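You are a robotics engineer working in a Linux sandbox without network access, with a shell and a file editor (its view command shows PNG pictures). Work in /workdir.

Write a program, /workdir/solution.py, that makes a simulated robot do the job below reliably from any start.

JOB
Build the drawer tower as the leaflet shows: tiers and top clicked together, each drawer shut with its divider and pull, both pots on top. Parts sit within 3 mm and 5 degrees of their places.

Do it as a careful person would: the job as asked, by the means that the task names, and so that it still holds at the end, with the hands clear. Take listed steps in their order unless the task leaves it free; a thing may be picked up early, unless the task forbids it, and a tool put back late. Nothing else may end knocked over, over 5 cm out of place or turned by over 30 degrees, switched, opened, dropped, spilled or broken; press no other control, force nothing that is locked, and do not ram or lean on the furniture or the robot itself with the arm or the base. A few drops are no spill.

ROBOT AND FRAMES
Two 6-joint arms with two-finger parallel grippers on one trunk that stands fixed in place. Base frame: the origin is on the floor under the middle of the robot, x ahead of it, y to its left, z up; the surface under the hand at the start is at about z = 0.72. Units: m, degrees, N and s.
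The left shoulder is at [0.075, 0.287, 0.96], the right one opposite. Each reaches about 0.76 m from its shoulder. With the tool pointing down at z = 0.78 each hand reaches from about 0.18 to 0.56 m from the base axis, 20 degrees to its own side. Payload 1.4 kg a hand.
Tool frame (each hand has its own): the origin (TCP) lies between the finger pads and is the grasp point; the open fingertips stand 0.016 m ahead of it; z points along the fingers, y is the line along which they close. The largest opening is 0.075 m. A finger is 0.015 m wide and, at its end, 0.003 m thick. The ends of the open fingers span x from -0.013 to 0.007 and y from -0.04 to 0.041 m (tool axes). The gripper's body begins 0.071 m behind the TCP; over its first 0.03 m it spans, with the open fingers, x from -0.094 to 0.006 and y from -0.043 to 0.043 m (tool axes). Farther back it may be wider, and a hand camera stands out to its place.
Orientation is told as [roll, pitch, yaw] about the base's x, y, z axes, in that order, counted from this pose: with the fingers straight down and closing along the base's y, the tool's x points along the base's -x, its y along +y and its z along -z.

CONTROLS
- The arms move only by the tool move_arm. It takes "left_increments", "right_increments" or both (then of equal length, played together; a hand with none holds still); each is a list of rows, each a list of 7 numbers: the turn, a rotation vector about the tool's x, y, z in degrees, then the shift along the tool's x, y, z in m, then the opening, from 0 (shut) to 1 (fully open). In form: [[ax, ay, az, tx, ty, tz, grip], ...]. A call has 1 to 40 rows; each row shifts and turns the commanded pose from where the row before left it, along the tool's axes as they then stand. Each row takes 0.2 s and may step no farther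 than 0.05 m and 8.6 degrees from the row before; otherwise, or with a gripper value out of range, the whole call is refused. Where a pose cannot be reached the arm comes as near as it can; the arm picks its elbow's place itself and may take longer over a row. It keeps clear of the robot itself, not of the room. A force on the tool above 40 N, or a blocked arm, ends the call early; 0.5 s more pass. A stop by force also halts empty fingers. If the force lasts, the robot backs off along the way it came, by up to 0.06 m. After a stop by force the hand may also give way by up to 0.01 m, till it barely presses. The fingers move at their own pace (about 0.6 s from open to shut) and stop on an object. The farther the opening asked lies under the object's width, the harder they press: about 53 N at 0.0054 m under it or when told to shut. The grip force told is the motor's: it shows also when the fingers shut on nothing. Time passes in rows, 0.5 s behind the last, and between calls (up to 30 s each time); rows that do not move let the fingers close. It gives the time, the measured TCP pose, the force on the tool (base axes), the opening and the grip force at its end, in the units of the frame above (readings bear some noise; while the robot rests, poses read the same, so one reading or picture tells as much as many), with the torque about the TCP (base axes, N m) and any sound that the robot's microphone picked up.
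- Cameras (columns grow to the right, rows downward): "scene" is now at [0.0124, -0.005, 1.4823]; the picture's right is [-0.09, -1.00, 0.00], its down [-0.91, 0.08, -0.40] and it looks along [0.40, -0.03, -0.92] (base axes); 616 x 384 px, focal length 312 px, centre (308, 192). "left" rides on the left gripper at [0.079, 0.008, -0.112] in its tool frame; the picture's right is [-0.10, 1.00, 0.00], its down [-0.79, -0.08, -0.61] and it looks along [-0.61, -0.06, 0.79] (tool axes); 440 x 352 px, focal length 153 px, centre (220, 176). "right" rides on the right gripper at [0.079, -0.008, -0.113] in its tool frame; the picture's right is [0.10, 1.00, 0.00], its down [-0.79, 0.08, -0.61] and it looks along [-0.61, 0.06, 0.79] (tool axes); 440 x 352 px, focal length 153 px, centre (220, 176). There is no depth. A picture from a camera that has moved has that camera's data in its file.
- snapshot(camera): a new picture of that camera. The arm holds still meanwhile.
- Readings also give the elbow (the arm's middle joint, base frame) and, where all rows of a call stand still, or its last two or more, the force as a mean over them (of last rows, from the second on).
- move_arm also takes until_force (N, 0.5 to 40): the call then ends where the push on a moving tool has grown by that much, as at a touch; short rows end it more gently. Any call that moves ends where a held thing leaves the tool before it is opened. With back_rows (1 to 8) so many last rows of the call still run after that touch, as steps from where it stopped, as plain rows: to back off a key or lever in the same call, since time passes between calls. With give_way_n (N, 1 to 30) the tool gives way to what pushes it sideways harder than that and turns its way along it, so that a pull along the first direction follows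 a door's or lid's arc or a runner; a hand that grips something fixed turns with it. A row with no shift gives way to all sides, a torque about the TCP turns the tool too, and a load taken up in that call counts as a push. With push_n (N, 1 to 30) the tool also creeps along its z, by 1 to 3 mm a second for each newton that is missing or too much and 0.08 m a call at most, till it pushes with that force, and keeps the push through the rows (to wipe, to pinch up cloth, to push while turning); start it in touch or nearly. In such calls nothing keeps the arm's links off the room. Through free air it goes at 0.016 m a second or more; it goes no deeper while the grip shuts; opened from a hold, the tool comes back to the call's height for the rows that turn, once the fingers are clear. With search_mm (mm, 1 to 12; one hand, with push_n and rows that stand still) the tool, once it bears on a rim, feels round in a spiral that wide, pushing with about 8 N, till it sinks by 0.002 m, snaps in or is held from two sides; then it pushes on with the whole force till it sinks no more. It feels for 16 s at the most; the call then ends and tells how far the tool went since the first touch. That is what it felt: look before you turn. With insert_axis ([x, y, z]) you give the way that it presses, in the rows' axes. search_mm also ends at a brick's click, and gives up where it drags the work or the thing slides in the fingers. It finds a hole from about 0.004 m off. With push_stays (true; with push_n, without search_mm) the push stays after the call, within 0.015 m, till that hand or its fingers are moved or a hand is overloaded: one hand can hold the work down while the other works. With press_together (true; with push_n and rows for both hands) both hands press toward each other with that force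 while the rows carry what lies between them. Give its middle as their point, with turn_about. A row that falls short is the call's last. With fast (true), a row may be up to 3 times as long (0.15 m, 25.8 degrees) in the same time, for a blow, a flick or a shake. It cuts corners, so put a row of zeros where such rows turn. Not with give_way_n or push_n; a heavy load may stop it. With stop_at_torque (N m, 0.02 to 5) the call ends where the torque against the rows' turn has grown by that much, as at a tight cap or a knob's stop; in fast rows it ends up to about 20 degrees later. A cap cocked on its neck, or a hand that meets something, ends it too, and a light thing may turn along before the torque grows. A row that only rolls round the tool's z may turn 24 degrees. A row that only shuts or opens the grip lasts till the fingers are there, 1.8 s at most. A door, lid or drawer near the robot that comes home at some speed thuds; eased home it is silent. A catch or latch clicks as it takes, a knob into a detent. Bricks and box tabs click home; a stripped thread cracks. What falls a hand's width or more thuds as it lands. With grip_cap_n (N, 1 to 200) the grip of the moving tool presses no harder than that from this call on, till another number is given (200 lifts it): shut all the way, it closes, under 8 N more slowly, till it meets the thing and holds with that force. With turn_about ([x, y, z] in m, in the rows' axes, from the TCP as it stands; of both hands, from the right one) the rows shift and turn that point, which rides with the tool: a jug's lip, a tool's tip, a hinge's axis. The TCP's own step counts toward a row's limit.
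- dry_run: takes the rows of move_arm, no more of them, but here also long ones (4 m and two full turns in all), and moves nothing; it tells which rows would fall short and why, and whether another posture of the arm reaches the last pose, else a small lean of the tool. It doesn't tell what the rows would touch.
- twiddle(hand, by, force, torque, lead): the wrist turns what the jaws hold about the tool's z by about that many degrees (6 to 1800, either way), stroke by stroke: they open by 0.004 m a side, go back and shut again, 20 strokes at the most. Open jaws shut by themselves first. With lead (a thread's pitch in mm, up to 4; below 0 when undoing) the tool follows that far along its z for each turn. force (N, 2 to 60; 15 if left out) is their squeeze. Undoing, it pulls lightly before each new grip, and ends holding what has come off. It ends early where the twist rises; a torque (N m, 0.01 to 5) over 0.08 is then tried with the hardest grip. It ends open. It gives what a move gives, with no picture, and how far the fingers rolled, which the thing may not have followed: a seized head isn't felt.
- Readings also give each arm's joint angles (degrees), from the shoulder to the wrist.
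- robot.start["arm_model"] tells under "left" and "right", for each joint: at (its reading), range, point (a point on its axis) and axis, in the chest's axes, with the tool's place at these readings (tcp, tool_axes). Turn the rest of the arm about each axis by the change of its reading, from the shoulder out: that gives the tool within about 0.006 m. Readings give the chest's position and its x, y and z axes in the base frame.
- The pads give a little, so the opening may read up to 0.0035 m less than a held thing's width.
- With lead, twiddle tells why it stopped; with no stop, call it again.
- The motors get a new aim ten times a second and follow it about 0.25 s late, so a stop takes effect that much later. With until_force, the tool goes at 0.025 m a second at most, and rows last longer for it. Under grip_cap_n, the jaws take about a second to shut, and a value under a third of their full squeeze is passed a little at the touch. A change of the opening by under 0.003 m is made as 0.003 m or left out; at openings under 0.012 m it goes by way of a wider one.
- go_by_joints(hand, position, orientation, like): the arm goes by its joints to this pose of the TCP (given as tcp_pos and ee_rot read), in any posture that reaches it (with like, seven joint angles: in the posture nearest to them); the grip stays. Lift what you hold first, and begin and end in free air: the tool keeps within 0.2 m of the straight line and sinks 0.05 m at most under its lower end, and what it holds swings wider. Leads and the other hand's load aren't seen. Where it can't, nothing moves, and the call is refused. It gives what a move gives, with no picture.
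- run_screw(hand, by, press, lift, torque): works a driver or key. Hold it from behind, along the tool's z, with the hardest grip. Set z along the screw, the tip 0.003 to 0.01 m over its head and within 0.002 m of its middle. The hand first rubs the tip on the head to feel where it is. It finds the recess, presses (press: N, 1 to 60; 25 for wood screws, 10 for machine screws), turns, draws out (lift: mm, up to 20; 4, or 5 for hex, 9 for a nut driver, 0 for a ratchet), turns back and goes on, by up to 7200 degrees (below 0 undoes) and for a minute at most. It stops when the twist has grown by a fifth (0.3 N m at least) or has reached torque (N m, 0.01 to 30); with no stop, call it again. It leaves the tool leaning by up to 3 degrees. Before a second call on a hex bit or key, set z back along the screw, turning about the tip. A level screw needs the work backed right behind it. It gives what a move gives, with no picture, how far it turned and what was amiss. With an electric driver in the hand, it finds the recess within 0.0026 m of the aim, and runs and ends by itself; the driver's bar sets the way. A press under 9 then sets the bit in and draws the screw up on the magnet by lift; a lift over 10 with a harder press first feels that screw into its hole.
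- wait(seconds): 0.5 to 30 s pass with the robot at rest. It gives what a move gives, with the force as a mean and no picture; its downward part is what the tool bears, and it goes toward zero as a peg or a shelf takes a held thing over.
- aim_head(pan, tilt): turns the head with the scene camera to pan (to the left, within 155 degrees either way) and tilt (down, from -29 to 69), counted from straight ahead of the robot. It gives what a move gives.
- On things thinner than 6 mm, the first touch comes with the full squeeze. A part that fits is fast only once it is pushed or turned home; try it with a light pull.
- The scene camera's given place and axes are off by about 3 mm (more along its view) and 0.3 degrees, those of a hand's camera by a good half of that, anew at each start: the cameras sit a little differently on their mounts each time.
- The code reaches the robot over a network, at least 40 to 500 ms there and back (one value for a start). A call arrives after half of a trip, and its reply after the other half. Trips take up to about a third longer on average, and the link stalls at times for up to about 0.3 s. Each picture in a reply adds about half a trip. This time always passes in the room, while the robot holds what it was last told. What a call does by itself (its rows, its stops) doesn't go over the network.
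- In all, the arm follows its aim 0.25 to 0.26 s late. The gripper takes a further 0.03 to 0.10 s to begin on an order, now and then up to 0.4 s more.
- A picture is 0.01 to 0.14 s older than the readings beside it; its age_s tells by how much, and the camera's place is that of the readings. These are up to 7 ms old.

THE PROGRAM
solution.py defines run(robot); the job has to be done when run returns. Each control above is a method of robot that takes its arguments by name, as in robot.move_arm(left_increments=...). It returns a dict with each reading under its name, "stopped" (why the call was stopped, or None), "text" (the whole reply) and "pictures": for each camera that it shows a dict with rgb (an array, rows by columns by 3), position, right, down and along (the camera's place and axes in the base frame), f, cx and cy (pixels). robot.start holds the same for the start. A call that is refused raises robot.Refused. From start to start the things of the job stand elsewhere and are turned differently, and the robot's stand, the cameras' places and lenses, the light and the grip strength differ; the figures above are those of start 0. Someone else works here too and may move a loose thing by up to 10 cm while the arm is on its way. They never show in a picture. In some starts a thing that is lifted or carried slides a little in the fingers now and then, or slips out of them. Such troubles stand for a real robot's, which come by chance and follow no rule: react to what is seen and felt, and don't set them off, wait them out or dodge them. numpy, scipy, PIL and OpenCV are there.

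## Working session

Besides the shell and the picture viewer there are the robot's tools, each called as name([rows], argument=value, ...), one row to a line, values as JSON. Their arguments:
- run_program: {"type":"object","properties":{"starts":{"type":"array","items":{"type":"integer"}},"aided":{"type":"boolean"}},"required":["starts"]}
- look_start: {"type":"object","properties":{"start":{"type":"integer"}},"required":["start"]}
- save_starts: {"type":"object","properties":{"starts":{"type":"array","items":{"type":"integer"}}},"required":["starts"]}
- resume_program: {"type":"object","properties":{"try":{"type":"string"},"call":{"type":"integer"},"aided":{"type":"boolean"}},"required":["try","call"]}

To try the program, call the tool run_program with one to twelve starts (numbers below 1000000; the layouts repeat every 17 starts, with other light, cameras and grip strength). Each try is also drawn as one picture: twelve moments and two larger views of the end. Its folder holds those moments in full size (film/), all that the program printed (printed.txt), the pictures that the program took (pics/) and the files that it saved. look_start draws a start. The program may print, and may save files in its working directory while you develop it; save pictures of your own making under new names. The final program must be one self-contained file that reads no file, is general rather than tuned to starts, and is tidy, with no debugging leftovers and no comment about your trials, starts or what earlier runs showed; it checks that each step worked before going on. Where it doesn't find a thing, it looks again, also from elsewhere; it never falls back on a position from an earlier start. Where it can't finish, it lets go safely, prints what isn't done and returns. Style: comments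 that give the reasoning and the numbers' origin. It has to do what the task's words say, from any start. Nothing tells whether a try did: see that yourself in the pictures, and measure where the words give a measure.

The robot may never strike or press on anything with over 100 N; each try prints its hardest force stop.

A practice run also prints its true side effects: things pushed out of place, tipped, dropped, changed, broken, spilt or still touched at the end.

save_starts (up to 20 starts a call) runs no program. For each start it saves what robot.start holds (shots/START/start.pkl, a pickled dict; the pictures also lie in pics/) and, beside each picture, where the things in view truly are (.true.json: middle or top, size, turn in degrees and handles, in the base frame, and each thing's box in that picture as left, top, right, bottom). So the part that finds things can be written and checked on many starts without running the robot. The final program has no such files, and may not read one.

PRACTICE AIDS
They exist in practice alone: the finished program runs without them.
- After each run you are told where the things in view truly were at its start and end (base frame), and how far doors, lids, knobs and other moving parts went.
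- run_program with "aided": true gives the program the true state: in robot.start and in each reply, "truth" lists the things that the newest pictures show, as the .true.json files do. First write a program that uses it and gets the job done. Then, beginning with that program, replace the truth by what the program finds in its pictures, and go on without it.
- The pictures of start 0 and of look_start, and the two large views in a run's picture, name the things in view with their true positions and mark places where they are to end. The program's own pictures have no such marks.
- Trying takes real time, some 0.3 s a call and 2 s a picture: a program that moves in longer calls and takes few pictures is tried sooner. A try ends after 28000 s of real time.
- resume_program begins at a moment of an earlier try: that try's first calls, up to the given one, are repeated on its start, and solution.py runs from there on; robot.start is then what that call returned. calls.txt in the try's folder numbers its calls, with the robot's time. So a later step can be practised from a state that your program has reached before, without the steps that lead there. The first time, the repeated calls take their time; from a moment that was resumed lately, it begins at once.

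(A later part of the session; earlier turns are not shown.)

```bash
cd /workdir; cat src/80_job.py
```

```text
# ---------------------------------------------------------------------------------------------
# The job.
# ---------------------------------------------------------------------------------------------

class Joint:
    """How a part goes into its seat on another part.

    The fits have about half a millimetre of play, less than the arm's scatter. So the part goes in
    tilted, its lowest corner (the pivot) well inside the opening; it is dragged until that corner
    meets the wall, and set straight on the way down. The soft arm makes a drag of 4 mm about 1 N.
    A step is the pivot's x, y, z from its seated place (mm) and the pitch and roll (degrees).
    A part that is less than its catch (mm) over the seat can only go down into it."""

    def __init__(self, seat, pivot, entry, rest, play, catch=3.5, nod=0):
        self.seat, self.pivot, self.play, self.catch = pose(np.array(seat) * MM), np.array(pivot) * MM, play, catch * MM
        self.entry, self.rest, self.rise = entry, rest, (entry[0][2] + 10) * MM
        self.at_rest = self.seat @ turned_about(self.pivot * Y, nod * DEG * X)

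    def poses(self, steps, side, sweep=1):
        """A side of -1 mirrors the steps; with a wider sweep they begin farther inside the opening."""
        return [self.seat @ pose(np.array([side * (x * sweep if x < 0 else x), y, z]) * MM)
                @ turned_about(self.pivot * (side, 1, 1), np.radians([pitch, side * roll, 0]))
                for x, y, z, pitch, roll in steps]

    def stages(self, carrier, side):
        """What a grasp has to allow: the way down from above, and the steps with the full tilt."""
        from_seat = inverse(carrier.pose @ self.seat)
        return rising(self.rise) + [carrier.pose @ T @ from_seat for T in self.poses(self.entry[:3], side)]


# The walls' top is 37 mm over the seat. Going in with its back first, the drawer turns the tier
# into line like the blades of scissors. The last step shuts it.
DRAWER_JOINT = Joint((0, -1.5, 6.7), (42.4, 59.4, 0),
                     [(-3, -5, 46, -4, 7), (-3, -5, 33, -4, 7), (3.5, -5, 33, -4, 7), (4, -5, 29, -4, 2), (2.5, -4.5, 23, -2, 0)],
                     [(1, -4, 12, 0, 0), (0, -3, 1, 0, 0), (0, 4, 0, 0, 0)], spread((0.3, 1.5, 0.1), (0.1, 0.1, 0.3)), catch=20)
# The inner flange rides on the wall's top, 19.5 mm over the seat, till the outer one, hanging lower,
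# is stopped by the wall; then one groove drops over the wall, and is dragged to the notch's side.
PULL_JOINT = Joint((0, -64.9, 15.5), (13, 7, 0),
                   [(-1.5, -3.2, 24, 12, 13), (-1.5, -3.2, 17, 12, 13), (-1, 3.5, 17, 12, 13), (5, 1.5, 16.5, 7, 12),
                    (4, 0.7, 13, 2, 3), (2, 0, 10, 0, 0)],
                   [(0, 2, 3, 0, 0), (0, 2.5, -1.5, 0, 0)], spread((0.3, 0.4, 0.2), (1.5, 0.5, 1)), catch=14.5, nod=3)
# The rails are flared at the top, 31 mm over the seat; only the length is tight.
DIVIDER_JOINT = Joint((0, 12, 4), (39, 0, 0),
                      [(-2.8, 0, 37, 0, 7), (-2.8, 0, 26.5, 0, 7), (4.5, 0, 26.5, 0, 7), (3.5, 0.5, 22, 0, 2),
                       (1.5, 1.5, 17, 0, 0)],
                      [(0, 2.5, 3, 0, 0), (0, 2.5, -1.5, 0, 0)], spread((0.3, 0.4, 0.2), (1.5, 0.2, 0.5)), catch=19)
# The pegs, 6 mm high, find their holes from 1.5 mm off; a spiral under a growing load does the rest.
SPIRAL = [(r * np.cos(r * 5), r * np.sin(r * 5), 4.5 - r, 0, 0) for r in np.arange(1.5, 4.2, 0.2)]
TIER_JOINT = Joint((0, 0, 44), (0, 0, 0), [(0, 0, 10, 0, 0), (0, 0, 3.5, 0, 0), *SPIRAL, (0, 0, -1.5, 0, 0)],
                   [], spread((0.2, 0.2, 0.7), 0.2))
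# The rims of the pots' sockets are 6 mm high.
POT_JOINT = Joint((20, -28, 9), (20, 20, 0),
                  [(-2.5, -2.5, 12, -9, 9), (-2.5, -2.5, 1.5, -9, 9), (3.5, 3.5, 1.5, -9, 9), (3.5, 3.5, 0, -2, 2),
                   (0, 0, -2, 0, 0)],
                  [], spread((0.4, 0.4, 0.3), (0.1, 0.1, 1)))
CUP_JOINT = Joint((-20, 28, 9), (22, 0, 0),
                  [(-3, 0, 12, 0, 9), (-3, 0, 1.5, 0, 9), (4, 0, 1.5, 0, 9), (4, 0, 0, 0, 2), (0, 0, -2, 0, 0)],
                  [], spread((0.4, 0.4, 0.3), 0.1))

SITE = Solid([box(-52 - 12, 52 + 12, -62 - 30, 62 + 8, 0, 155)])  # the tower, with room for fingers
ELBOW_ROOM = Solid([np.vstack([circle(130, 0, 12), circle(130, 50, 12)])])  # all that a leaning gripper sweeps
CLICK_FORCES = (4, 14, 20, 25, 31)  # N; push fits take up to 24 N, and the joints' friction eats some
DRAWER_SLIDE = spread((0, 2, 0), 0)
SHUTTING_OVERSHOOTS = (4 * MM, 6 * MM, 9 * MM)  # the arm gives that much under 1 to 2 N, too little to shift the tower
SWEEPS = (1, 1, 2, 2, 1)  # one for each try: from either side, then again allowing for twice the error
PATIENCE = 8  # setbacks in a row


def alike(thing, T):
    """The poses that a part's symmetry makes the same as T."""
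    return [T @ upright(0, 0, 0, angle) for angle in np.arange(0, 2 * np.pi - 0.01, max(thing.shape.period, np.pi / 4))]


class Job(Handling):
    def __init__(self, robot):
        super().__init__(robot)
        self.site, self.mishaps = None, (Setback, robot.Refused)

    def choose_site(self):
        """Where both hands reach with the fingers straight down and little is in the way. The front
        faces the right arm, which has the pulls and dividers on its side."""
        options = []
        for x, y in itertools.product(np.arange(0.30, 0.56, 0.01), np.arange(-0.1, 0.05, 0.01)):
            T = upright(x, y, BOARD_TOP, -45 * DEG)
            overhang = max(0, self.bench.off_board(carry(T, TIER.outline)).max())
            options.append((np.hypot(x - 0.34, y + 0.02) + 0.025 * len(self.blockers(T)) + 10 * overhang, T))
        self.site = min(options, key=first_of)[1]

    def blockers(self, site):
        return [thing for thing in self.bench.loose() if thing is not self.bench.tiers[0]
                and SITE.distance(carry(inverse(site) @ thing.pose, thing.shape.outline)).min() < 0]

    def cut_off(self):
        """The parts that no hand could take beside the finished tower. Tipped pads have too little hold on the tray."""
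        def hemmed_in(thing):
            ways, skew = self.planner.ways_to_take(thing, [*self.bench.fixed, (SITE, self.site, None)])
            return not ways or (thing.shape is TRAY and skew.any())

        return [thing for thing in self.bench.loose() if thing is not self.bench.tiers[0]
                and distances(thing.pose, self.site) < 0.3 and hemmed_in(thing)]

    def fetch(self, thing, goals, waiting=()):
        """Ends with the part in a hand, in a grasp that suits one of the goals; on the way it may be
        put down and taken anew. Without goals, any place will do that leaves room for the waiting parts."""
        for arm in self.bench.arms:
            if arm.held not in (None, thing):
                self.clear_away(arm.held)
        reserved = [(ELBOW_ROOM, other.pose, None) for other in waiting]
        for _ in range(7):
            move = self.take(thing, lambda: self.planner.plan(thing, goals, (SITE, self.site, None), reserved))
            if move is None:
                neighbour = self.planner.in_the_way(thing, waiting) or next(iter(self.blockers(self.site)), None)
                if len(waiting) > 1 or neighbour in (None, thing, *waiting):
                    break
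                self.clear_away(neighbour, [*waiting, thing])
            elif not goals or any(move.goal is goal for goal, _ in goals):
                return move
            else:
                self.put_down(move.arm, move.goal)
        raise Setback(f'there is no way to grasp the {thing.name}')

    def clear_away(self, thing, waiting=()):
        move = self.fetch(thing, [], waiting)
        self.put_down(move.arm, move.goal)

    def rescue(self, thing):
        """Stands a fallen part up. A divider would only just stand, so it stays in a hand instead."""
        move = self.fetch(thing, [])
        flat = thing.shape is DIVIDER and move.grasp.feel
        if flat and (meeting := self.planner.meeting(move.arm)):
            self.hand_over(move.arm, meeting)
        elif flat or thing.shape is not DIVIDER:
            self.put_down(move.arm, move.goal)

    def set_base(self, base):
        for pull in self.bench.pulls:
            if pull.found and not pull.examined:
                self.inspect(pull)
        for in_the_way in (lambda: self.blockers(self.site), self.cut_off):
            for thing in in_the_way():
                self.clear_away(thing)
        move = self.fetch(base, [(self.site, PLAIN_LIFT)])
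        self.put_down(move.arm, move.goal)
        base.built = True

    def offset(self, thing, carrier, seat):
        """Where a part is, counted from a seat and in its axes."""
        return motion_to(inverse(carrier.pose @ seat) @ thing.pose, np.eye(4))

    def watch_tower(self, arm):
        tower = self.bench.tower()
        return any(thing in tower for thing in self.watch(arm, tower))

    def shake(self, touched, share):
        """Touching the tower may shift it, or a drawer in it."""
        self.bench.tiers[0].loosen(share * standing(2, 1.5))
        if touched.shape is DRAWER:
            touched.loosen(share * DRAWER_SLIDE)

    def height_over(self, thing, T):
        """How far the highest corner of a part's underside is over that underside at pose T."""
        return carry(inverse(T) @ thing.pose, thing.shape.outline * (1, 1, 0))[:, 2].max()

    def insert(self, arm, carrier, joint, side, sweep):
        """One try at bringing the held part home. Tells whether its seat has caught it."""
        thing = arm.held

        def tools(steps):
            return [carrier.pose @ T @ inverse(thing.local) for T in joint.poses(steps, side, sweep)]

        self.slide(arm, tools(joint.entry)[0])
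        self.watch_tower(arm)
        self.settle(arm, tools(joint.entry)[0], 1.5 * MM)
        self.slide(arm, *tools(joint.entry)[1:], pace=0.004, free=False)
        if joint.rest and self.height_over(thing, carrier.pose @ joint.poses(joint.entry, side)[-1]) < 4.5 * MM:
            self.slide(arm, *tools(joint.rest), pace=0.006, free=False)
        self.shake(carrier, 1)
        self.watch_tower(arm)
        # Each wrong place at that depth is 5 mm off or more. Between the side walls there is none.
        beside = np.abs(self.offset(thing, carrier, joint.seat)) - joint.play
        return self.height_over(thing, carrier.pose @ joint.seat) < joint.catch and beside[bool(joint.rest):2].max() < 3.5 * MM

    def look_from_aside(self, arm, carrier, joint):
        """A big part hides the tower when it is right over it, so each try begins with a look from one side."""
        seat = carrier.pose @ joint.seat
        tool = lifted(seat, joint.rise + 0.01) @ inverse(arm.held.local)
        aside = [pose(share * (seat - tool)[:3, 3] * (1, 1, 0)) @ tool for share in (1.2, 0.6, 0)]
        self.travel_to(arm, aside[int(np.argmax(np.isfinite(posture_cost(arm, np.array(aside)))))])
        if not self.watch_tower(arm):
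            raise Setback('the tower is not in its place')

    def build_in(self, thing, carrier, joint):
        seat = carrier.pose @ joint.seat
        move = self.fetch(thing, [(T, joint.stages(carrier, side)) for T in alike(thing, seat) for side in (1, -1)])
        arm, snaps = move.arm, move.arm.snaps
        thing.turn_nearest_to(thing.pose @ inverse(move.goal) @ seat)
        for attempt, sweep in enumerate(SWEEPS):
            self.look_from_aside(arm, carrier, joint)
            seat, grasp = carrier.pose @ joint.seat, self.planner.grasps_of(thing)[:1]
            sides = [side for side in (1, -1)
                     if (arm, 0) in self.planner.holds(thing, seat, grasp, joint.stages(carrier, side))] or [1, -1]
            over = lifted(seat, joint.rise) @ inverse(thing.local)
            self.slide(arm, over)
            if self.insert(arm, carrier, joint, sides[attempt % len(sides)], sweep):
                return self.let_go(arm, carrier, joint, arm.snaps > snaps)
            self.slide(arm, lifted(arm.hand.pose, max(0, (over - arm.hand.pose)[2, 3])))
        if thing.shape is not DIVIDER:  # it may lie otherwise in the fingers than it seems to, so take it anew
            self.back_off(arm)
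            self.clear_away(thing)
        raise Setback(f'the {thing.name} would not go in')

    def let_go(self, arm, carrier, joint, snapped):
        """A part that the fingers held askew sticks on the way down. Let go, it rights itself and drops;
        a light push with the shut fingers makes sure of that."""
        thing = arm.held
        clear, stuck = above(thing, arm.hand.pose, 0.025), self.height_over(thing, carrier.pose @ joint.seat) > 3.5 * MM
        self.release(arm)
        thing.put(carrier.pose @ joint.at_rest, joint.play, carrier)
        thing.home = joint is TIER_JOINT and snapped
        self.withdraw(arm, clear)
        if stuck:
            arm.grip(0.0)
            self.slide(arm, above(thing, clear, -0.004), pace=0.008, free=False)
            self.withdraw(arm, above(thing, clear, 0.025))
            arm.grip(arm.grasp.opening)
        self.shake(carrier, 0.5)
        if not self.seen_seated(arm, thing):
            raise Setback(f'the {thing.name} is not in its seat')
        thing.built = True

    def seen_seated(self, arm, thing):
        things = [*self.bench.tower(), thing]
        return thing in self.look(arm, things) or any(
            thing in self.look(arm, things) for arm in self.views_of(carry(thing.pose, thing.shape.middle), 2))

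    def click(self, thing):
        """Presses with shut fingers on a tier's floor, amid its four pegs, ever harder till it snaps."""
        floor = (1 - thing.shape.hit(Z, -Z[None])[0][0]) / MM
        pokes = [grasp for along, y in itertools.product((X, Y, unit(X + Y), unit(X - Y)), (4, 2))
                 for grasp in pinches(thing.shape, (0, y, floor), along, 0, -4, gaps=(0,), cost=(4 - y) / 4)]
        ways = self.planner.holds(thing, thing.pose, pokes, rising(0.05))
        if not ways:
            raise Setback(f'no hand can press on the {thing.name}')
        arm, index = min(ways, key=lambda way: ways[way] + (way[0] in self.parked))
        self.travel_to(arm, above(thing, thing.pose @ pokes[index].pose, 0.02), 0.0)
        if thing not in self.look(arm, self.bench.tower()):
            raise Setback('the tower is not in its place')
        tool, snaps = lifted(thing.pose @ pokes[index].pose, -4 * MM), arm.snaps
        self.slide(arm, lifted(tool, 0.008))
        self.settle(arm, lifted(tool, 0.008), 1.5 * MM)
        angles = arm.hand.solve([tool], arm.hand.angles)[0][0]
        for force in CLICK_FORCES:
            if arm.snaps == snaps:
                self.press(arm, angles, force)
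        self.shake(thing, 1)
        thing.home, thing.tries = arm.snaps > snaps, thing.tries + 1
        self.back_off(arm)
        if not thing.home:
            raise Setback(f'the {thing.name} did not click')

    def stands_out(self, drawer):
        return -self.offset(drawer, drawer.carrier, DRAWER_JOINT.seat)[1]

    def pushes(self, pull, way):
        """The cheapest arm and tool pose, told in the tier's frame, with the shut fingertips on the
        knob of a shut drawer, that is also free so far before it."""
        tier = pull.carrier.carrier.pose
        knob = tier @ DRAWER_JOINT.seat @ PULL_JOINT.seat @ pose((0, PULL.low[1], 0.009))
        skin, tips = gripper_skin(0), np.array([(x, y, TIP) for x in (-8.5 * MM, 7 * MM) for y in (-3 * MM, 3 * MM)])
        before, ends, nearness = pose(-way * knob[:3, 1]), [], []
        for side, lean, roll in itertools.product(np.radians([0, 35, -35, 60, -60]), np.radians([25, 40, 55]),
                                                  np.arange(12) * 30 * DEG):
            R = turn(side * Z) @ turn(lean * X) @ turn(roll * Z) @ FINGERS_DOWN
            tool = knob @ pose(-max(tips @ R.T, key=lambda tip: tip[1]), R)
            if clearance(carry(before @ tool, skin), self.bench.obstacles()) > 5 * MM \
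                    and clearance(carry(tool, skin), self.bench.obstacles([pull, pull.carrier])) > 5 * MM:
                ends.append(tool)
                nearness.append(2 - clearance(carry(tool, BODY_SKIN), self.bench.obstacles(), 0.04) / 0.02)
        stages = np.array(ends), before @ ends, before @ ends @ pose(-0.04 * Z)
        options = [(cost + nearness[i] + (arm in self.parked), i, arm) for arm in self.bench.arms if ends
                   for i, cost in enumerate(np.max([posture_cost(arm, tools) for tools in stages], 0))]
        cost, i, arm = min(options, key=first_of, default=(np.inf, 0, None))
        if not np.isfinite(cost):
            raise Setback('no hand can reach a pull')
        return arm, inverse(tier) @ ends[i]

    def shut(self, pull):
        """Looks at a drawer from in front, and pushes it home by its knob till it is seen to be shut."""
        bench, drawer = self.bench, pull.carrier
        way = max(self.stands_out(drawer), 0) + 0.012
        arm, touch = self.pushes(pull, way)

        def tool(beyond):
            return drawer.carrier.pose @ pose(beyond * Y) @ touch

        self.travel_to(arm, tool(-way) @ pose(-0.04 * Z), 0.0)
        for beyond in (*SHUTTING_OVERSHOOTS, None):
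            for other in bench.drawers:
                other.loosen(DRAWER_SLIDE)
            seen = self.look(arm, [*bench.tower(), *bench.drawers, *bench.pulls])
            if not any(thing in seen for thing in bench.tower()):
                raise Setback('the tower is not in its place')
            # Shut to 0.8 mm and known to as much leaves a safe margin to the 3 mm that are allowed.
            measured = (pull in seen or drawer in seen) and np.linalg.norm(drawer.doubt(drawer.carrier)[:3]) < 0.8 * MM
            drawer.home = measured and self.stands_out(drawer) < 0.8 * MM
            if drawer.home:
                return
            if beyond is None:
                drawer.tries += 1
                raise Setback('a drawer would not shut')
            self.slide(arm, tool(-way))
            self.settle(arm, tool(-way), 1.5 * MM)
            self.slide(arm, tool(beyond), pace=0.003, free=False)
            self.slide(arm, tool(-way), tool(-way) @ pose(-0.04 * Z))
            self.shake(drawer, 1)

    def next_step(self):
        """The first step of the leaflet that is not done yet, as (parts that would do, carrier, joint)."""
        bench = self.bench

        def built_on(carrier, things):
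            return next((thing for thing in things if thing.built and thing.carrier is carrier), None)

        steps = []
        for tier, upper in zip(bench.tiers, [*bench.tiers[1:], bench.tray]):
            drawer = built_on(tier, bench.drawers)
            steps += [(bench.drawers, tier, DRAWER_JOINT), (bench.pulls, drawer, PULL_JOINT),
                      (bench.dividers, drawer, DIVIDER_JOINT), ([upper], tier, TIER_JOINT)]
        steps += [([bench.pot], bench.tray, POT_JOINT), ([bench.cup], bench.tray, CUP_JOINT)]
        return next((step for step in steps if not built_on(step[1], step[0])), None)

    def nearest(self, things):
        """A part that is in a hand, else the one next to the tower."""
        spare = [thing for thing in things if thing.found and not thing.built]
        if not spare:
            raise Setback(f'no {things[0].name} is to be found')
        return min(spare, key=lambda thing: distances(thing.pose, self.site) - isinstance(thing.carrier, Hand))

    def find_tower(self):
        """Makes sure of the tower's place; it may have been pushed or moved by up to 10 cm."""
        bench, tower = self.bench, self.bench.tower()
        close_views = map(bench.close_view, self.views_of(tower[0].pose[:3, 3], 2, 0.32))
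        for view in itertools.chain([bench.overview()], close_views):
            before = bench.belief.snapshot()
            for doubt in (standing(2, 2), standing(35, 12)):
                bench.tiers[0].loosen(doubt)
                if tower[0] in bench.align(view, tower):
                    self.site = bench.tiers[0].pose
                    return
                bench.belief.restore(before)

    def review(self, thing, joint):
        """A part was let go in its seat but not seen there. If it turns out to sit amiss, it is taken anew."""
        thing.loosen(spread(3, 4))
        views = self.views_of(carry(thing.pose, thing.shape.middle), 3)
        if not sum(thing in self.look(arm, [*self.bench.tower(), thing]) for arm in views):
            thing.forget(upset=True)
        else:
            thing.built = (np.abs(self.offset(thing, thing.carrier, joint.seat)) < spread(2, 5) + 2 * joint.play).all()

    def recover(self):
        """After a setback: hands clear, and a fresh look at the tower."""
        for arm in self.bench.arms:
            if arm not in self.parked:
                self.back_off(arm)
        self.park_both()
        if self.bench.tower():
            self.find_tower()
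        things, carrier, joint = self.next_step() or ([], None, None)
        for thing in things:
            if thing.carrier is carrier and not thing.built:
                self.review(thing, joint)

    def advance(self):
        """Does the next thing that is to be done. Tells whether there was one."""
        bench, step = self.bench, self.next_step()
        unclicked = [thing for thing in (*bench.tiers[1:], bench.tray) if thing.built and not thing.home and thing.tries < 2]
        unshut = [pull for pull in bench.pulls if pull.built and not pull.carrier.home and pull.carrier.tries < 3]
        if self.site is None:
            self.take_stock()
            self.choose_site()
        elif unclicked:
            self.click(unclicked[0])
        elif step:
            self.check_stock()
            fallen = [thing for thing in bench.loose() if thing.fallen and (thing.shape is not DIVIDER or thing in step[0])]
            if fallen:
                self.rescue(fallen[0])
            elif bench.tiers[0].built:
                self.build_in(self.nearest(step[0]), *step[1:])
            else:
                self.set_base(self.nearest(bench.tiers[:1]))
        elif unshut:
            self.shut(max(unshut, key=lambda pull: pull.pose[2, 3]))
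        else:
            return False
        return True

    def work(self):
        """Goes on, step by step, till all is done or one step has failed too often."""
        setbacks = 0
        while setbacks < PATIENCE:
            try:
                if setbacks:
                    self.recover()
                if not self.advance():
                    return
                setbacks = 0
            except self.mishaps as setback:
                print('Setback:', setback)
                setbacks += 1
            for arm in self.bench.arms:
                arm.shunned = arm.shunned + [arm.bound_for] * (arm not in self.parked) if setbacks else []

    def leave(self):
        """Puts down what is still held, and takes the hands away from the work."""
        for arm in self.bench.arms:
            with contextlib.suppress(*self.mishaps):
                if arm not in self.parked:
                    self.back_off(arm)
            for _ in range(3):
                with contextlib.suppress(*self.mishaps):
                    if arm.held:
                        self.clear_away(arm.held)
                    self.park(arm)

    def left_undone(self):
        bench = self.bench
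        stacked = [thing for thing in (*bench.tiers[1:], bench.tray) if thing.built]
        return ([f'the {thing.name} is not built in' for thing in bench.things if not thing.built]
                + [f'the {thing.name} was not heard to click' for thing in stacked if not thing.home]
                + ['a drawer was not seen shut' for drawer in bench.drawers if drawer.built and not drawer.home])


def run(robot):
    job = Job(robot)
    job.work()
    job.leave()
    undone = job.left_undone()
    print('Not done: ' + '; '.join(undone) + '.' if undone else 'The drawer tower is built.')
```

```bash
cd /workdir; cat src/60_planner.py
```

```text
# ---------------------------------------------------------------------------------------------
# Planning: grasps, free places and routes. Options are ranked by costs that add up. A cost of 1 is
# one mild drawback, such as a tool that leans by 35 degrees or a joint 8 degrees from its limit.
# ---------------------------------------------------------------------------------------------

TIP = 0.016  # from the TCP to the fingertips
X, Y, Z = np.eye(3)
SIGHT = unit(np.array([-0.079, 0, 0.112]))  # from a hand's camera to its TCP
LEANS = np.radians([0, 15, -15, 30, -30, 42, -42])
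# How far the pads may be tipped and twisted against a part where no square grasp is in reach.
SKEWS = np.radians([(0, 0), (0, 14), (0, -14), (14, 0), (-14, 0), (0, 26), (0, -26), (24, 0), (-24, 0), (33, 0), (-33, 0)])
FINGER_SKIN = {side: FINGERS[side].skin(5 * MM) for side in (-1, 1)}
WRIST_SKIN = np.vstack([circle(0.06 * np.cos(a), -0.166 + 0.06 * np.sin(a), 18, x=-0.044)  # a ball round its two last axes
                        for a in np.radians([-20, 0, 20, 40])])
BODY_SKIN = np.vstack([PALM.skin(20 * MM), STALK.skin(15 * MM), WRIST_SKIN])
# Shifts and leans with which a hand may rise from either end of a route, the plainest first.
WAYS_UP = sorted(itertools.product([0 * Z, *circle(0.025, 0, 8), *circle(0.06, 0, 8), *circle(0.12, 0, 8)],
                                   np.radians([0, 12, 24, 36])),
                 key=lambda way: np.linalg.norm(way[0]) + 0.15 * way[1])

# A grasp tells the tool's pose in the part's frame, and how much deeper the fingertips then feel for the ground.
Grasp = namedtuple('Grasp', 'pose width opening cost feel', defaults=[0.0])
Move = namedtuple('Move', 'arm grasp goal skew')


def gripper_skin(opening):
    return np.vstack([FINGER_SKIN[side] + Y * side * opening / 2 for side in (-1, 1)] + [BODY_SKIN])


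def admits(shape, grasp, along):
    """Whether the gripper keeps off the part, open, and also nearly shut and 2 mm off along the pads."""
    nearly_shut = carry(grasp.pose, gripper_skin(grasp.width + 2 * MM))
    return shape.distance(carry(grasp.pose, gripper_skin(grasp.opening))).min() > 1.9 * MM \
        and all(shape.distance(nearly_shut + error * MM * along).min() > 0.5 * MM for error in (-2, 2))


def pinches(shape, top, along, width, depth, spots=(0,), leans=LEANS, gaps=(8,), cost=0.0, feel=0.0):
    """Grasps from above (sizes in mm) of a wall that runs through the point top. The tool may lean
    only within the wall's plane, or the pads would not lie flat."""
    grasps = []
    for spot, lean, gap, x in itertools.product(spots, leans, gaps, (along, -along)):
        R = turn(lean * np.cross(x, Z)) @ np.c_[x, np.cross(x, Z), -Z]
        tool = pose((top + spot * along - (depth - 6 * np.sin(abs(lean))) * Z) * MM - TIP * R[:, 2], R)
        shallow = max(0, 0.57 + (R @ SIGHT)[2]) / 0.2  # a camera that hangs low sees a seat edge on
        penalty = cost + (lean / (35 * DEG)) ** 2 + shallow ** 2 + (max(gaps) - gap) / 4
        grasps.append(Grasp(tool, width * MM, (width + 2 * gap) * MM, penalty, feel * MM))
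    return [grasp for grasp in grasps if admits(shape, grasp, along)]


def all_round(shape, middle, closing, width, beyond):
    """Grasps of a fallen part from any side, the fingertips so far beyond a middle (sizes in mm).
    The nearer one is to a grasp from above, the better the part can be stood up with it."""
    grasps = []
    for angle, y in itertools.product(np.arange(0, 360, 10) * DEG, (closing, -closing)):
        z = turn(angle * closing) @ np.roll(closing, 1)
        tool = pose((middle + beyond * z) * MM - TIP * z, np.c_[np.cross(y, z), y, z])
        grasps.append(Grasp(tool, width * MM, (width + 14) * MM, 2 + np.arccos(-z[2]) / (10 * DEG)))
    return [grasp for grasp in grasps if admits(shape, grasp, grasp.pose[:3, 0])]


def flat_pinches():
    """Grasps of a divider that lies flat: across its long edges, and best near one end, with the
    fingers' broad side outward. That leaves room for the other hand."""
    grasps, spots = [], ((32, 6), (38, 7), (8, 20), (-8, 20))
    for (spot, cost), end, face, lean, short in itertools.product(spots, (1, -1), (1, -1), LEANS[:3], (2, 6)):
        R = turn(lean * Z) @ np.c_[-end * X, end * face * Z, face * Y]
        tool = pose(np.array([end * spot, -face * short, 15]) * MM - TIP * R[:, 2], R)
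        grasps.append(Grasp(tool, 30 * MM, 42 * MM, cost + short / 4 + abs(lean) / (10 * DEG), (short + 5) * MM))
    return grasps


def set_down(shape, grasp):
    """How a part is let go, counted from standing. If the hand would have to lean too far to stand it
    up, it is let go tipped and falls onto its base or a side; with a finger under it, it is laid flat."""
    lean = np.arccos(np.clip(-grasp.pose[2, 2], -1, 1))
    if lean < 46 * DEG:
        return np.eye(4)
    R = turn((lean - 35 * DEG * (not grasp.feel)) * unit(np.cross(Z, grasp.pose[:3, 2])))
    return pose(np.r_[-R[:2] @ shape.middle, -(shape.outline @ R[2]).min()], R)


def skewed(grasp, skew):
    """A grasp with the pads tipped or twisted against the part's faces; the squeeze takes the part along."""
    (tip, twist), pad = skew, carry(grasp.pose, 0.6 * TIP * Z)
    return grasp._replace(pose=turned_about(pad, tip * grasp.pose[:3, 0] + twist * Z) @ grasp.pose,
                          opening=min(grasp.opening + 0.015 * abs(tip) + 0.02 * abs(twist), FULL_OPENING))


def all_grasps():
    """A part may slide in the fingers, so they take it as deep as it allows. The tray's walls are
    only 12 mm high inside, so there the fingertips go on till they touch its floor."""
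    sides = (-1, 1)
    return {
        TIER: [g for s in sides for g in pinches(TIER, (s * 47.5, 0, 44), Y, 9, 25, (-12, 5, 22), gaps=(8, 5))]
        + pinches(TIER, (0, 59.75, 44), X, 4.5, 22, (-10, 10), gaps=(8, 5), cost=0.5),
        TRAY: [g for s in sides for g in pinches(TRAY, (s * 50.5, 0, 21), Y, 3, 10, (s * 8, s * 24), gaps=(7, 5), feel=3.5)
               + pinches(TRAY, (0, s * 60.5, 21), X, 3, 10, (s * 16, s * 24), gaps=(7, 5), cost=0.3, feel=3.5)],
        DRAWER: pinches(DRAWER, (0, -57.9, 35), X, 3, 11, (-19, 19), gaps=(7, 5), cost=1)
        + pinches(DRAWER, (0, -57.9, 35), X, 3, 20, (-22, 22), gaps=(7, 5))
        + pinches(DRAWER, (0, 57.9, 35), X, 3, 20, (-8, 8), gaps=(7, 5))
        + [g for s in sides for g in pinches(DRAWER, (s * 40.9, 0, 35), Y, 3, 16, (-10, -24, 32), gaps=(7, 5))],
        PULL: pinches(PULL, (0, 0, 19), X, 24, 15, gaps=(7, 5)) + pinches(PULL, (0, -8.5, 19), Y, 16, 15, gaps=(7, 5))
        + pinches(PULL, (0, 7, 19), Y, 30, 15, gaps=(7, 5)),
        DIVIDER: pinches(DIVIDER, (0, 0, 30), X, 3, 13, (-8, 0, 8), gaps=(7,)),
        POT: [g for along in (X, Y) for g in pinches(POT, (0, 0, 34), along, 40, 18, gaps=(8, 5))],
        CUP: [g for angle in np.arange(0, 180, 22.5) * DEG
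              for g in pinches(CUP, (0, 0, 60), turn(angle * Z) @ X, 44, 24, gaps=(8, 5))],
    }


def edge_pinches(shape, height, spots):
    """Grasps of a box that stands on edge: across its height, over a wall at these spots and their mirror images."""
    return [grasp for (x, y), side in itertools.product(spots, (1, -1))
            for grasp in all_round(shape, (side * x, y, height / 2), Z, height, 16)]


def fallen_grasps():
    """A tray that leans on something has its back covered, but its walls can be taken aslant."""
    return {
        TIER: edge_pinches(TIER, 44, [(47.5, 5), (25, 59.75)])
        + [g for s in (1, -1) for g in all_round(TIER, (s * 47.5, -62, 27), X, 9, 16)],
        DRAWER: edge_pinches(DRAWER, 35, [(40.9, -35), (40.9, 35), (25, -57.9), (25, 57.9)]),
        TRAY: edge_pinches(TRAY, 21, [(50.5, -55), (50.5, 0), (50.5, 55), (25, -60.5), (25, 60.5)])
        + [g for s in (1, -1) for g in pinches(TRAY, (s * 50.5, 0, 21), Y, 3, 8, (-25, 0, 25), LEANS[1:], (5,), cost=14)
           + pinches(TRAY, (0, s * 60.5, 21), X, 3, 8, (-20, 0, 20), LEANS[1:], (5,), cost=14)],
        PULL: all_round(PULL, (0, 0, 9.75), Y, 24, 6) + all_round(PULL, (0, -8.5, 9.75), X, 16, 3),
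        DIVIDER: flat_pinches(),
        POT: all_round(POT, (0, 0, 17), X, 40, 4) + all_round(POT, (0, 0, 17), Y, 40, 4),
        CUP: all_round(CUP, (0, 0, 30), X, 44, 8),
    }


def clearance(points, obstacles, enough=0.03):
    """The least distance of some points from the obstacles and the board, if it is less than enough."""
    least = min(enough, points[:, 2].min() - BOARD_TOP)
    for solid, T, _ in obstacles:
        local = carry(inverse(T), points)
        local = local[((local > solid.low - enough) & (local < solid.high + enough)).all(1)]
        if len(local):
            least = min(least, solid.distance(local).min())
    return least


def crowding(T, grasp, stages, obstacles):
    """Inf if the gripper would touch something at any stage of holding a part at pose T; else a small
    cost. It may be open at all stages but those that tilt the part."""
    points = [carry(stage @ T @ grasp.pose, gripper_skin(opening)) for stage in stages
              for opening in (grasp.width, grasp.opening) if opening == grasp.width or tilt_of(stage) < DEG]
    room = clearance(np.vstack(points), obstacles)
    return max(0.0, 1 - room / (6 * MM)) if room > 1.5 * MM else np.inf


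def posture_cost(arm, tools):
    """Inf out of reach; grows near the joints' limits and the trunk, as the elbow straightens (at 14
    degrees), and near postures that have just led to a setback."""
    angles, margin = arm.hand.solve(tools)
    room, elbow = arm.hand.trunk_room(angles), angles[:, 2]
    cost = (np.maximum([1.8 - margin / (10 * DEG), 1.5 - room / 0.012, 2.75 - elbow / (20 * DEG)], 0) ** 2).sum(0)
    cost += sum(1.5 * np.exp(-((angles - other) ** 2).sum(1) / (30 * DEG) ** 2) for other in arm.shunned)
    return np.where((margin > 5 * DEG) & (room > 1 * MM) & (elbow > 27 * DEG), cost, np.inf)


def skid(arm, tool):
    """How far the soft arm lets the fingertips skid aside for each mm that it aims below what they touch."""
    angles = arm.hand.solve([tool])[0][0]
    motion = arm.chain.forward(angles)[1][:3] @ arm.give(angles, 1, carry(tool, TIP * Z))
    return motion / motion[2]


def rising(height):
    """The stages of a way straight up. A stage is a motion, in base axes, away from where a part stands."""
    return [pose(Z * height * share) for share in (0, 1 / 3, 2 / 3, 1)]


def on_board(thing):
    """A part that has fallen beside the board is planned for as if it lay as high as the others."""
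    return lifted(thing.pose, max(0, BOARD_TOP - carry(thing.pose, thing.shape.outline)[:, 2].min()))


def taking(thing):
    return rising(thing.shape.high[2] / 2 + 0.02)


def above(thing, tool, gap):
    """The tool's pose, lifted until the fingertips are that far above the part."""
    top = carry(thing.pose, thing.shape.outline)[:, 2].max()
    return lifted(tool, top + gap - carry(tool, TIP * Z)[2])


def short_of(thing, tool, gap):
    """Where the way into a grasp begins: over a part that stands, and back along the fingers from one that is tilted."""
    return above(thing, tool, gap) if tilt_of(thing.pose) < 8 * DEG else tool @ pose(-(0.025 + gap) * Z)


PLAIN_LIFT = rising(0.04)


def grasp_costs(arm, poses, grasps, stages):
    """For each pose of a part and each grasp: the cost of the worst stage."""
    tools = (np.asarray(poses)[:, None] @ np.array([grasp.pose for grasp in grasps])).reshape(-1, 4, 4)
    costs = np.full(len(tools), np.inf)
    wrists = tools[:, :3, 3] - 0.2 * tools[:, :3, 2]
    near = np.flatnonzero(np.linalg.norm(wrists - arm.chain.points[0], axis=1) < 0.6)
    costs[near] = 0
    for stage in stages:
        if len(near):
            costs[near] = np.maximum(costs[near], posture_cost(arm, stage @ tools[near]))
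            near = near[np.isfinite(costs[near])]
    return costs.reshape(len(poses), -1) + [grasp.cost / 2 for grasp in grasps]


class Planner:
    def __init__(self, bench):
        self.bench, self.grasps, self.fallen_grasps = bench, all_grasps(), fallen_grasps()

    def holds(self, thing, T, grasps, stages, obstacles=None):
        """The costs of all the ways to hold a part at pose T, by (arm, index of the grasp)."""
        obstacles = obstacles or self.bench.obstacles([thing])
        crowded = functools.cache(lambda index: crowding(T, grasps[index], stages, obstacles))
        costs = {(arm, index): cost + crowded(index) for arm in self.bench.arms
                 for index, cost in enumerate(grasp_costs(arm, [T], grasps, stages)[0]) if np.isfinite(cost)}
        return {way: cost for way, cost in costs.items() if np.isfinite(cost)}

    def room_map(self, besides, reserved=()):
        """Returns a function that tells how far points on the board are from all that stands there."""
        corner, cell = np.array([0.0, -0.8]), 4 * MM
        free = np.ones((200, 400), np.uint8)
        for solid, T, _ in [*self.bench.obstacles(besides), *reserved]:
            if solid is not PLATE:
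                outline = (carry(T, np.vstack(solid.lumps))[:, :2] - corner) / cell
                cv2.fillConvexPoly(free, cv2.convexHull(outline[:, ::-1].round().astype(np.int32)), 0)
        room = cv2.distanceTransform(free, cv2.DIST_L2, 5) * cell
        return lambda points: lookup(room, (points[..., 1::-1] - corner[::-1]) / cell)

    def free_poses(self, thing, reserved=(), pitch=0.025):
        """Poses on the board where the part would stand clear of everything, with a cost for tight ones."""
        shape, board = thing.shape, self.bench.board
        half = (shape.high - shape.low)[:2] / 2
        footprint = np.array([(x, y, 0) for x in np.linspace(-1, 1, 7) for y in np.linspace(-1, 1, 7)]) * np.r_[half, 0]
        spots = itertools.product(*(np.arange(-size, size, pitch) for size in BOARD_HALF))
        turns = np.arange(16) * 22.5 * DEG
        poses = np.array([board @ upright(x, y, 0) for x, y in spots])[:, None] @ [upright(0, 0, 0, a) for a in turns]
        poses = poses.reshape(-1, 4, 4)
        points = footprint @ poses[:, :3, :3].swapaxes(1, 2) + poses[:, None, :3, 3]
        room = self.room_map([thing], reserved)(points).min(1)
        # It may overhang a little, but not stand where the plate hides it.
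        good = (room > 0.012) & (self.bench.off_board(points).max(1) < 0.25 * half.min()) & (poses[:, 0, 3] > 0.235)
        return poses[good], np.maximum(1 - room[good] / 0.03, 0)

    def grasps_of(self, thing):
        """If the part is held, the grasp as it now is comes first."""
        held = [arm.grasp._replace(pose=inverse(thing.local)) for arm in self.bench.arms if arm.held is thing]
        return held + self.grasps[thing.shape] + self.fallen_grasps[thing.shape] * bool(thing.fallen)

    def approaches(self, thing):
        """The part's grasps at each skew. A big part that was twisted would sweep its neighbours aside."""
        for skew in SKEWS:
            if thing.shape in (PULL, POT) or not skew[1]:
                yield skew, [skewed(grasp, skew) for grasp in self.grasps_of(thing)]

    def ways_to_take(self, thing, obstacles=None):
        """The costs of the ways to get hold of a part, and the least skew that allows any."""
        for arm in self.bench.arms:
            if arm.held is thing:
                return {(arm, 0): 0.0}, SKEWS[0]
        for skew, grasps in self.approaches(thing):
            ways = self.holds(thing, on_board(thing), grasps, taking(thing), obstacles)
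            if thing.fallen:
                ways = {(arm, index): cost for (arm, index), cost in ways.items()
                        if arm.hand.solve([short_of(thing, thing.pose @ grasps[index].pose, 0.02)])[1][0] > 2 * DEG}
            if ways:
                return ways, skew
        return {}, SKEWS[0]

    def in_the_way(self, thing, staying):
        """One of the fewest loose neighbours without which the part could be taken, or None."""
        movable = [other for other in self.bench.loose() if other is not thing and other not in staying
                   and other.shape is not DIVIDER and distances(other.pose, thing.pose) < 0.35]
        options, obstacles, T = [], self.bench.obstacles([thing, *movable]), on_board(thing)
        for skew, grasps in self.approaches(thing):
            for (_, index), cost in self.holds(thing, T, grasps, taking(thing), obstacles).items():
                met = [other for other in movable if np.isinf(crowding(T, grasps[index], taking(thing), [other.solid]))]
                options.append((cost + 4 * len(met) + 6 * np.linalg.norm(skew), met))
        met = min(options, key=first_of, default=(0, []))[1]
        return max(met, key=lambda other: len(self.ways_to_take(other)[0]), default=None)

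    def plan(self, thing, goals, tower, reserved=()):
        """The next move toward one of the goals, each a pose with its stages: straight there, or else to
        a free place where a better grasp can be had. Without goals, just to a free place, from which
        it can be taken again once the tower stands."""
        grasps = self.grasps_of(thing)
        starts, skew = self.ways_to_take(thing)
        ends = {}
        for goal, stages in goals:
            for (arm, index), cost in self.holds(thing, goal, grasps, stages).items():
                if thing.shape is PULL:  # it rides 2.5 mm on the wall before it drops, with 2 mm to spare along it
                    cost += min((skid(arm, goal @ grasps[index].pose) @ goal[:3, 0] / 0.4) ** 2, 4)
                if cost < ends.get((arm, index), (np.inf,))[0]:
                    ends[arm, index] = cost, goal
        best = min(((starts[way] + 2 * cost, Move(way[0], grasps[way[1]], goal, skew))
                    for way, (cost, goal) in ends.items() if way in starts), key=first_of, default=(np.inf, None))
        detour = 20 if thing.shape is DIVIDER else 3  # out of its holder, a divider only just stands
        least = detour + 2 * min((cost for cost, _ in ends.values()), default=0)
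        if not starts or (goals and not ends) or best[0] < least + min(starts.values()):
            return best[1]

        poses, costs = self.free_poses(thing, [tower, *reserved])
        if not len(poses):
            return best[1]
        costs = costs + 2 * np.linalg.norm(poses[:, :3, 3] - thing.pose[:3, 3], axis=1)
        nearest = np.min([np.linalg.norm(poses[:, :2, 3] - arm.chain.points[0, :2], axis=1) for arm in self.bench.arms], 0)
        costs += 10 * np.maximum(nearest - 0.38, 0)
        chosen = np.random.default_rng(0).permutation(len(poses))[:500]
        poses, costs = poses[chosen], costs[chosen]
        laid = [grasp._replace(pose=set_down(thing.shape, grasp) @ grasp.pose) for grasp in grasps]

        def leg(ways):
            cheapest = sorted(ways, key=ways.get)[:14]
            return cheapest, np.hstack([ways[arm, index] + grasp_costs(arm, poses, [laid[index]], PLAIN_LIFT[::3])
                                        for arm, index in cheapest])

        def roomiest(T, ways, costs):
            least = np.inf, None
            for k in np.argsort(costs):
                if costs[k] < least[0]:
                    least = min(least, (costs[k] + crowding(T, laid[ways[k][1]], PLAIN_LIFT, obstacles), ways[k]), key=first_of)
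            return least

        first, down = leg(starts)
        second, up = leg({way: 2 * cost for way, (cost, _) in ends.items()}) if goals else ([], np.zeros((len(poses), 1)))
        obstacles = self.bench.obstacles([thing]) + [tower] * (not goals)
        bounds = detour + costs + down.min(1) + up.min(1)
        for i in np.argsort(bounds)[:200]:
            if bounds[i] < best[0]:
                cost, way = roomiest(poses[i], first, down[i])
                total = detour + costs[i] + cost + (roomiest(poses[i], second, up[i])[0] if goals and way else 0)
                if total < best[0]:
                    grasp = grasps[way[1]]
                    best = total, Move(way[0], grasp, poses[i] @ set_down(thing.shape, grasp), skew)
        return best[1]

    def meeting(self, giver):
        """How the other hand can take the divider over, with the pose in the air at which they meet; or None.
        With their narrow sides facing, the robot lets its hands come to 3 cm from each other."""
        taker = next(arm for arm in self.bench.arms if arm is not giver)
        held, obstacles = self.grasps_of(giver.held)[0], self.bench.obstacles([giver.held])
        grasps = [grasp for grasp in self.grasps[DIVIDER] if grasp.pose[0, 0] * held.pose[0, 3] > 0.99 * abs(held.pose[0, 3])
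                  and abs(grasp.pose[0, 3] - held.pose[0, 3]) > 0.03]
        if not grasps:
            return None
        poses = [pose((x, y, z), turn(yaw * Z) @ turn(roll * X)) for x, y, z, yaw, roll in itertools.product(
            (0.3, 0.38), (-0.08, 0, 0.08), (0.9, 0.97), np.arange(24) * 15 * DEG, np.radians([-60, -45, -30, 30, 45, 60]))]
        costs = grasp_costs(giver, poses, [held], PLAIN_LIFT[:1]) + grasp_costs(taker, poses, grasps, PLAIN_LIFT[::3])
        for i, k in zip(*np.unravel_index(np.argsort(costs, None), costs.shape)):
            grippers = (carry(poses[i] @ grasp.pose, gripper_skin(grasp.opening)) for grasp in (held, grasps[k]))
            if np.isfinite(costs[i, k]) and all(clearance(points, obstacles) > 0.025 for points in grippers):
                return Move(taker, grasps[k], poses[i], SKEWS[0])
        return None

    def route(self, arm, goal):
        """Angles from where the arm is to the goal's angles, rising no higher than it must; or None."""
        points = gripper_skin(arm.reading('gripper_width'))
        if arm.held:
            points = np.vstack([points, carry(arm.held.local, arm.held.shape.outline)])
        riders = [thing for thing in self.bench.things if thing.rides_on(arm.hand)]
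        obstacles = self.bench.obstacles(riders)
        for other in self.bench.arms:
            obstacles = obstacles + (other.solids() if other is not arm else [])
        ends = np.array([arm.hand.angles, goal])
        tools = arm.hand.poses(ends)
        room = np.array([clearance(carry(T, points), obstacles) for T in tools])
        trunk_room = arm.hand.trunk_room(ends)

        def clear(a, b, widening):
            """Next to its ends a route can't have more room than they have; from there it widens to 2 cm."""
            steps = np.linspace(a, b, int(np.abs(b - a).max() / (2 * DEG)) + 2)
            for T, gap in zip(arm.hand.poses(steps), arm.hand.trunk_room(steps)):
                gained = widening * distances(tools, T) - 2 * MM
                if gap < min(0.012, *(trunk_room + gained)) \
                        or clearance(carry(T, points), obstacles) < min(0.02, *(room + gained)):
                    return False
            return True

        @functools.cache
        def way_up(k, height, widening):
            """Straight up from an end if that can be; else aslant, or leaning to reach farther."""
            T = lifted(tools[k], max(0, height - tools[k][2, 3]))
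            across = np.cross(unit(np.r_[T[:2, 3] - arm.chain.points[0, :2], 0]), Z)
            angles, margin = arm.hand.solve([moved(T, np.r_[shift, lean * across]) for shift, lean in WAYS_UP], ends[k])
            return next((up for up in angles[(margin > 2 * DEG) & (angles[:, 2] > 24 * DEG)][:20]
                         if clear(ends[k], up, widening)), None)

        # Loose parts may have been moved, so all but short ways lead over the tallest of them.
        low = min(T[2, 3] for T in tools)
        if np.linalg.norm((tools[0] - tools[1])[:2, 3]) > 0.04:
            low = max(low, *(T[2, 3] - carry(T, points)[:, 2].min() + BOARD_TOP + CUP.high[2] + 0.02 for T in tools))
        middle = arm.hand.solve([pose((0.32, arm.chain.points[0, 1] * 0.7, 0.99), FINGERS_DOWN)])[0][0]
        for widening, via, height in itertools.product((0.1, 0), ([], [middle]), np.arange(low, max(1.03, low + 0.01), 0.03)):
            path = [way_up(0, height, widening), *via, way_up(1, height, widening)]
            if all(angles is not None for angles in path) and all(clear(a, b, widening) for a, b in zip(path, path[1:])):
                path = [ends[0], *path, goal]
                return [b for a, b in zip(path, path[1:]) if np.abs(b - a).max() > 1e-3] or [goal]
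        return None

    def viewpoints(self, arm, target, distance, face=None):
        """Angles, with their costs, from which the hand's camera sees a point well from above, and
        a face with this normal not edge on."""
        sight = unit(turn(14 * DEG * Y) @ arm.mount[:3, 2])  # a little beyond the fingertips
        tools = []
        for yaw, lean, pitch in itertools.product(np.arange(0, 360, 30) * DEG, (0, 20 * DEG), (0, 20 * DEG, 35 * DEG)):
            outward = unit(np.r_[target[:2] - arm.chain.points[0, :2], 0])
            R = turn(pitch * np.cross(outward, Z)) @ turn(yaw * Z) @ FINGERS_DOWN @ turn(lean * Y)
            tools.append(pose(target - R @ (sight * distance + arm.mount[:3, 3]), R))
        tools = np.array(tools)
        sights = tools[:, :3, :3] @ sight
        costs = posture_cost(arm, tools) + 3 * (1 + sights[:, 2])
        if face is not None:
            costs += 10 * np.maximum(0.45 - np.abs(sights @ face), 0)
        points, obstacles = gripper_skin(arm.opening), self.bench.obstacles()
        order = [i for i in np.argsort(costs) if np.isfinite(costs[i]) and clearance(carry(tools[i], points), obstacles) > 0.02]
        return [(costs[i], angles) for i, angles in zip(order, arm.hand.solve(tools[order])[0])] if order else []
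```

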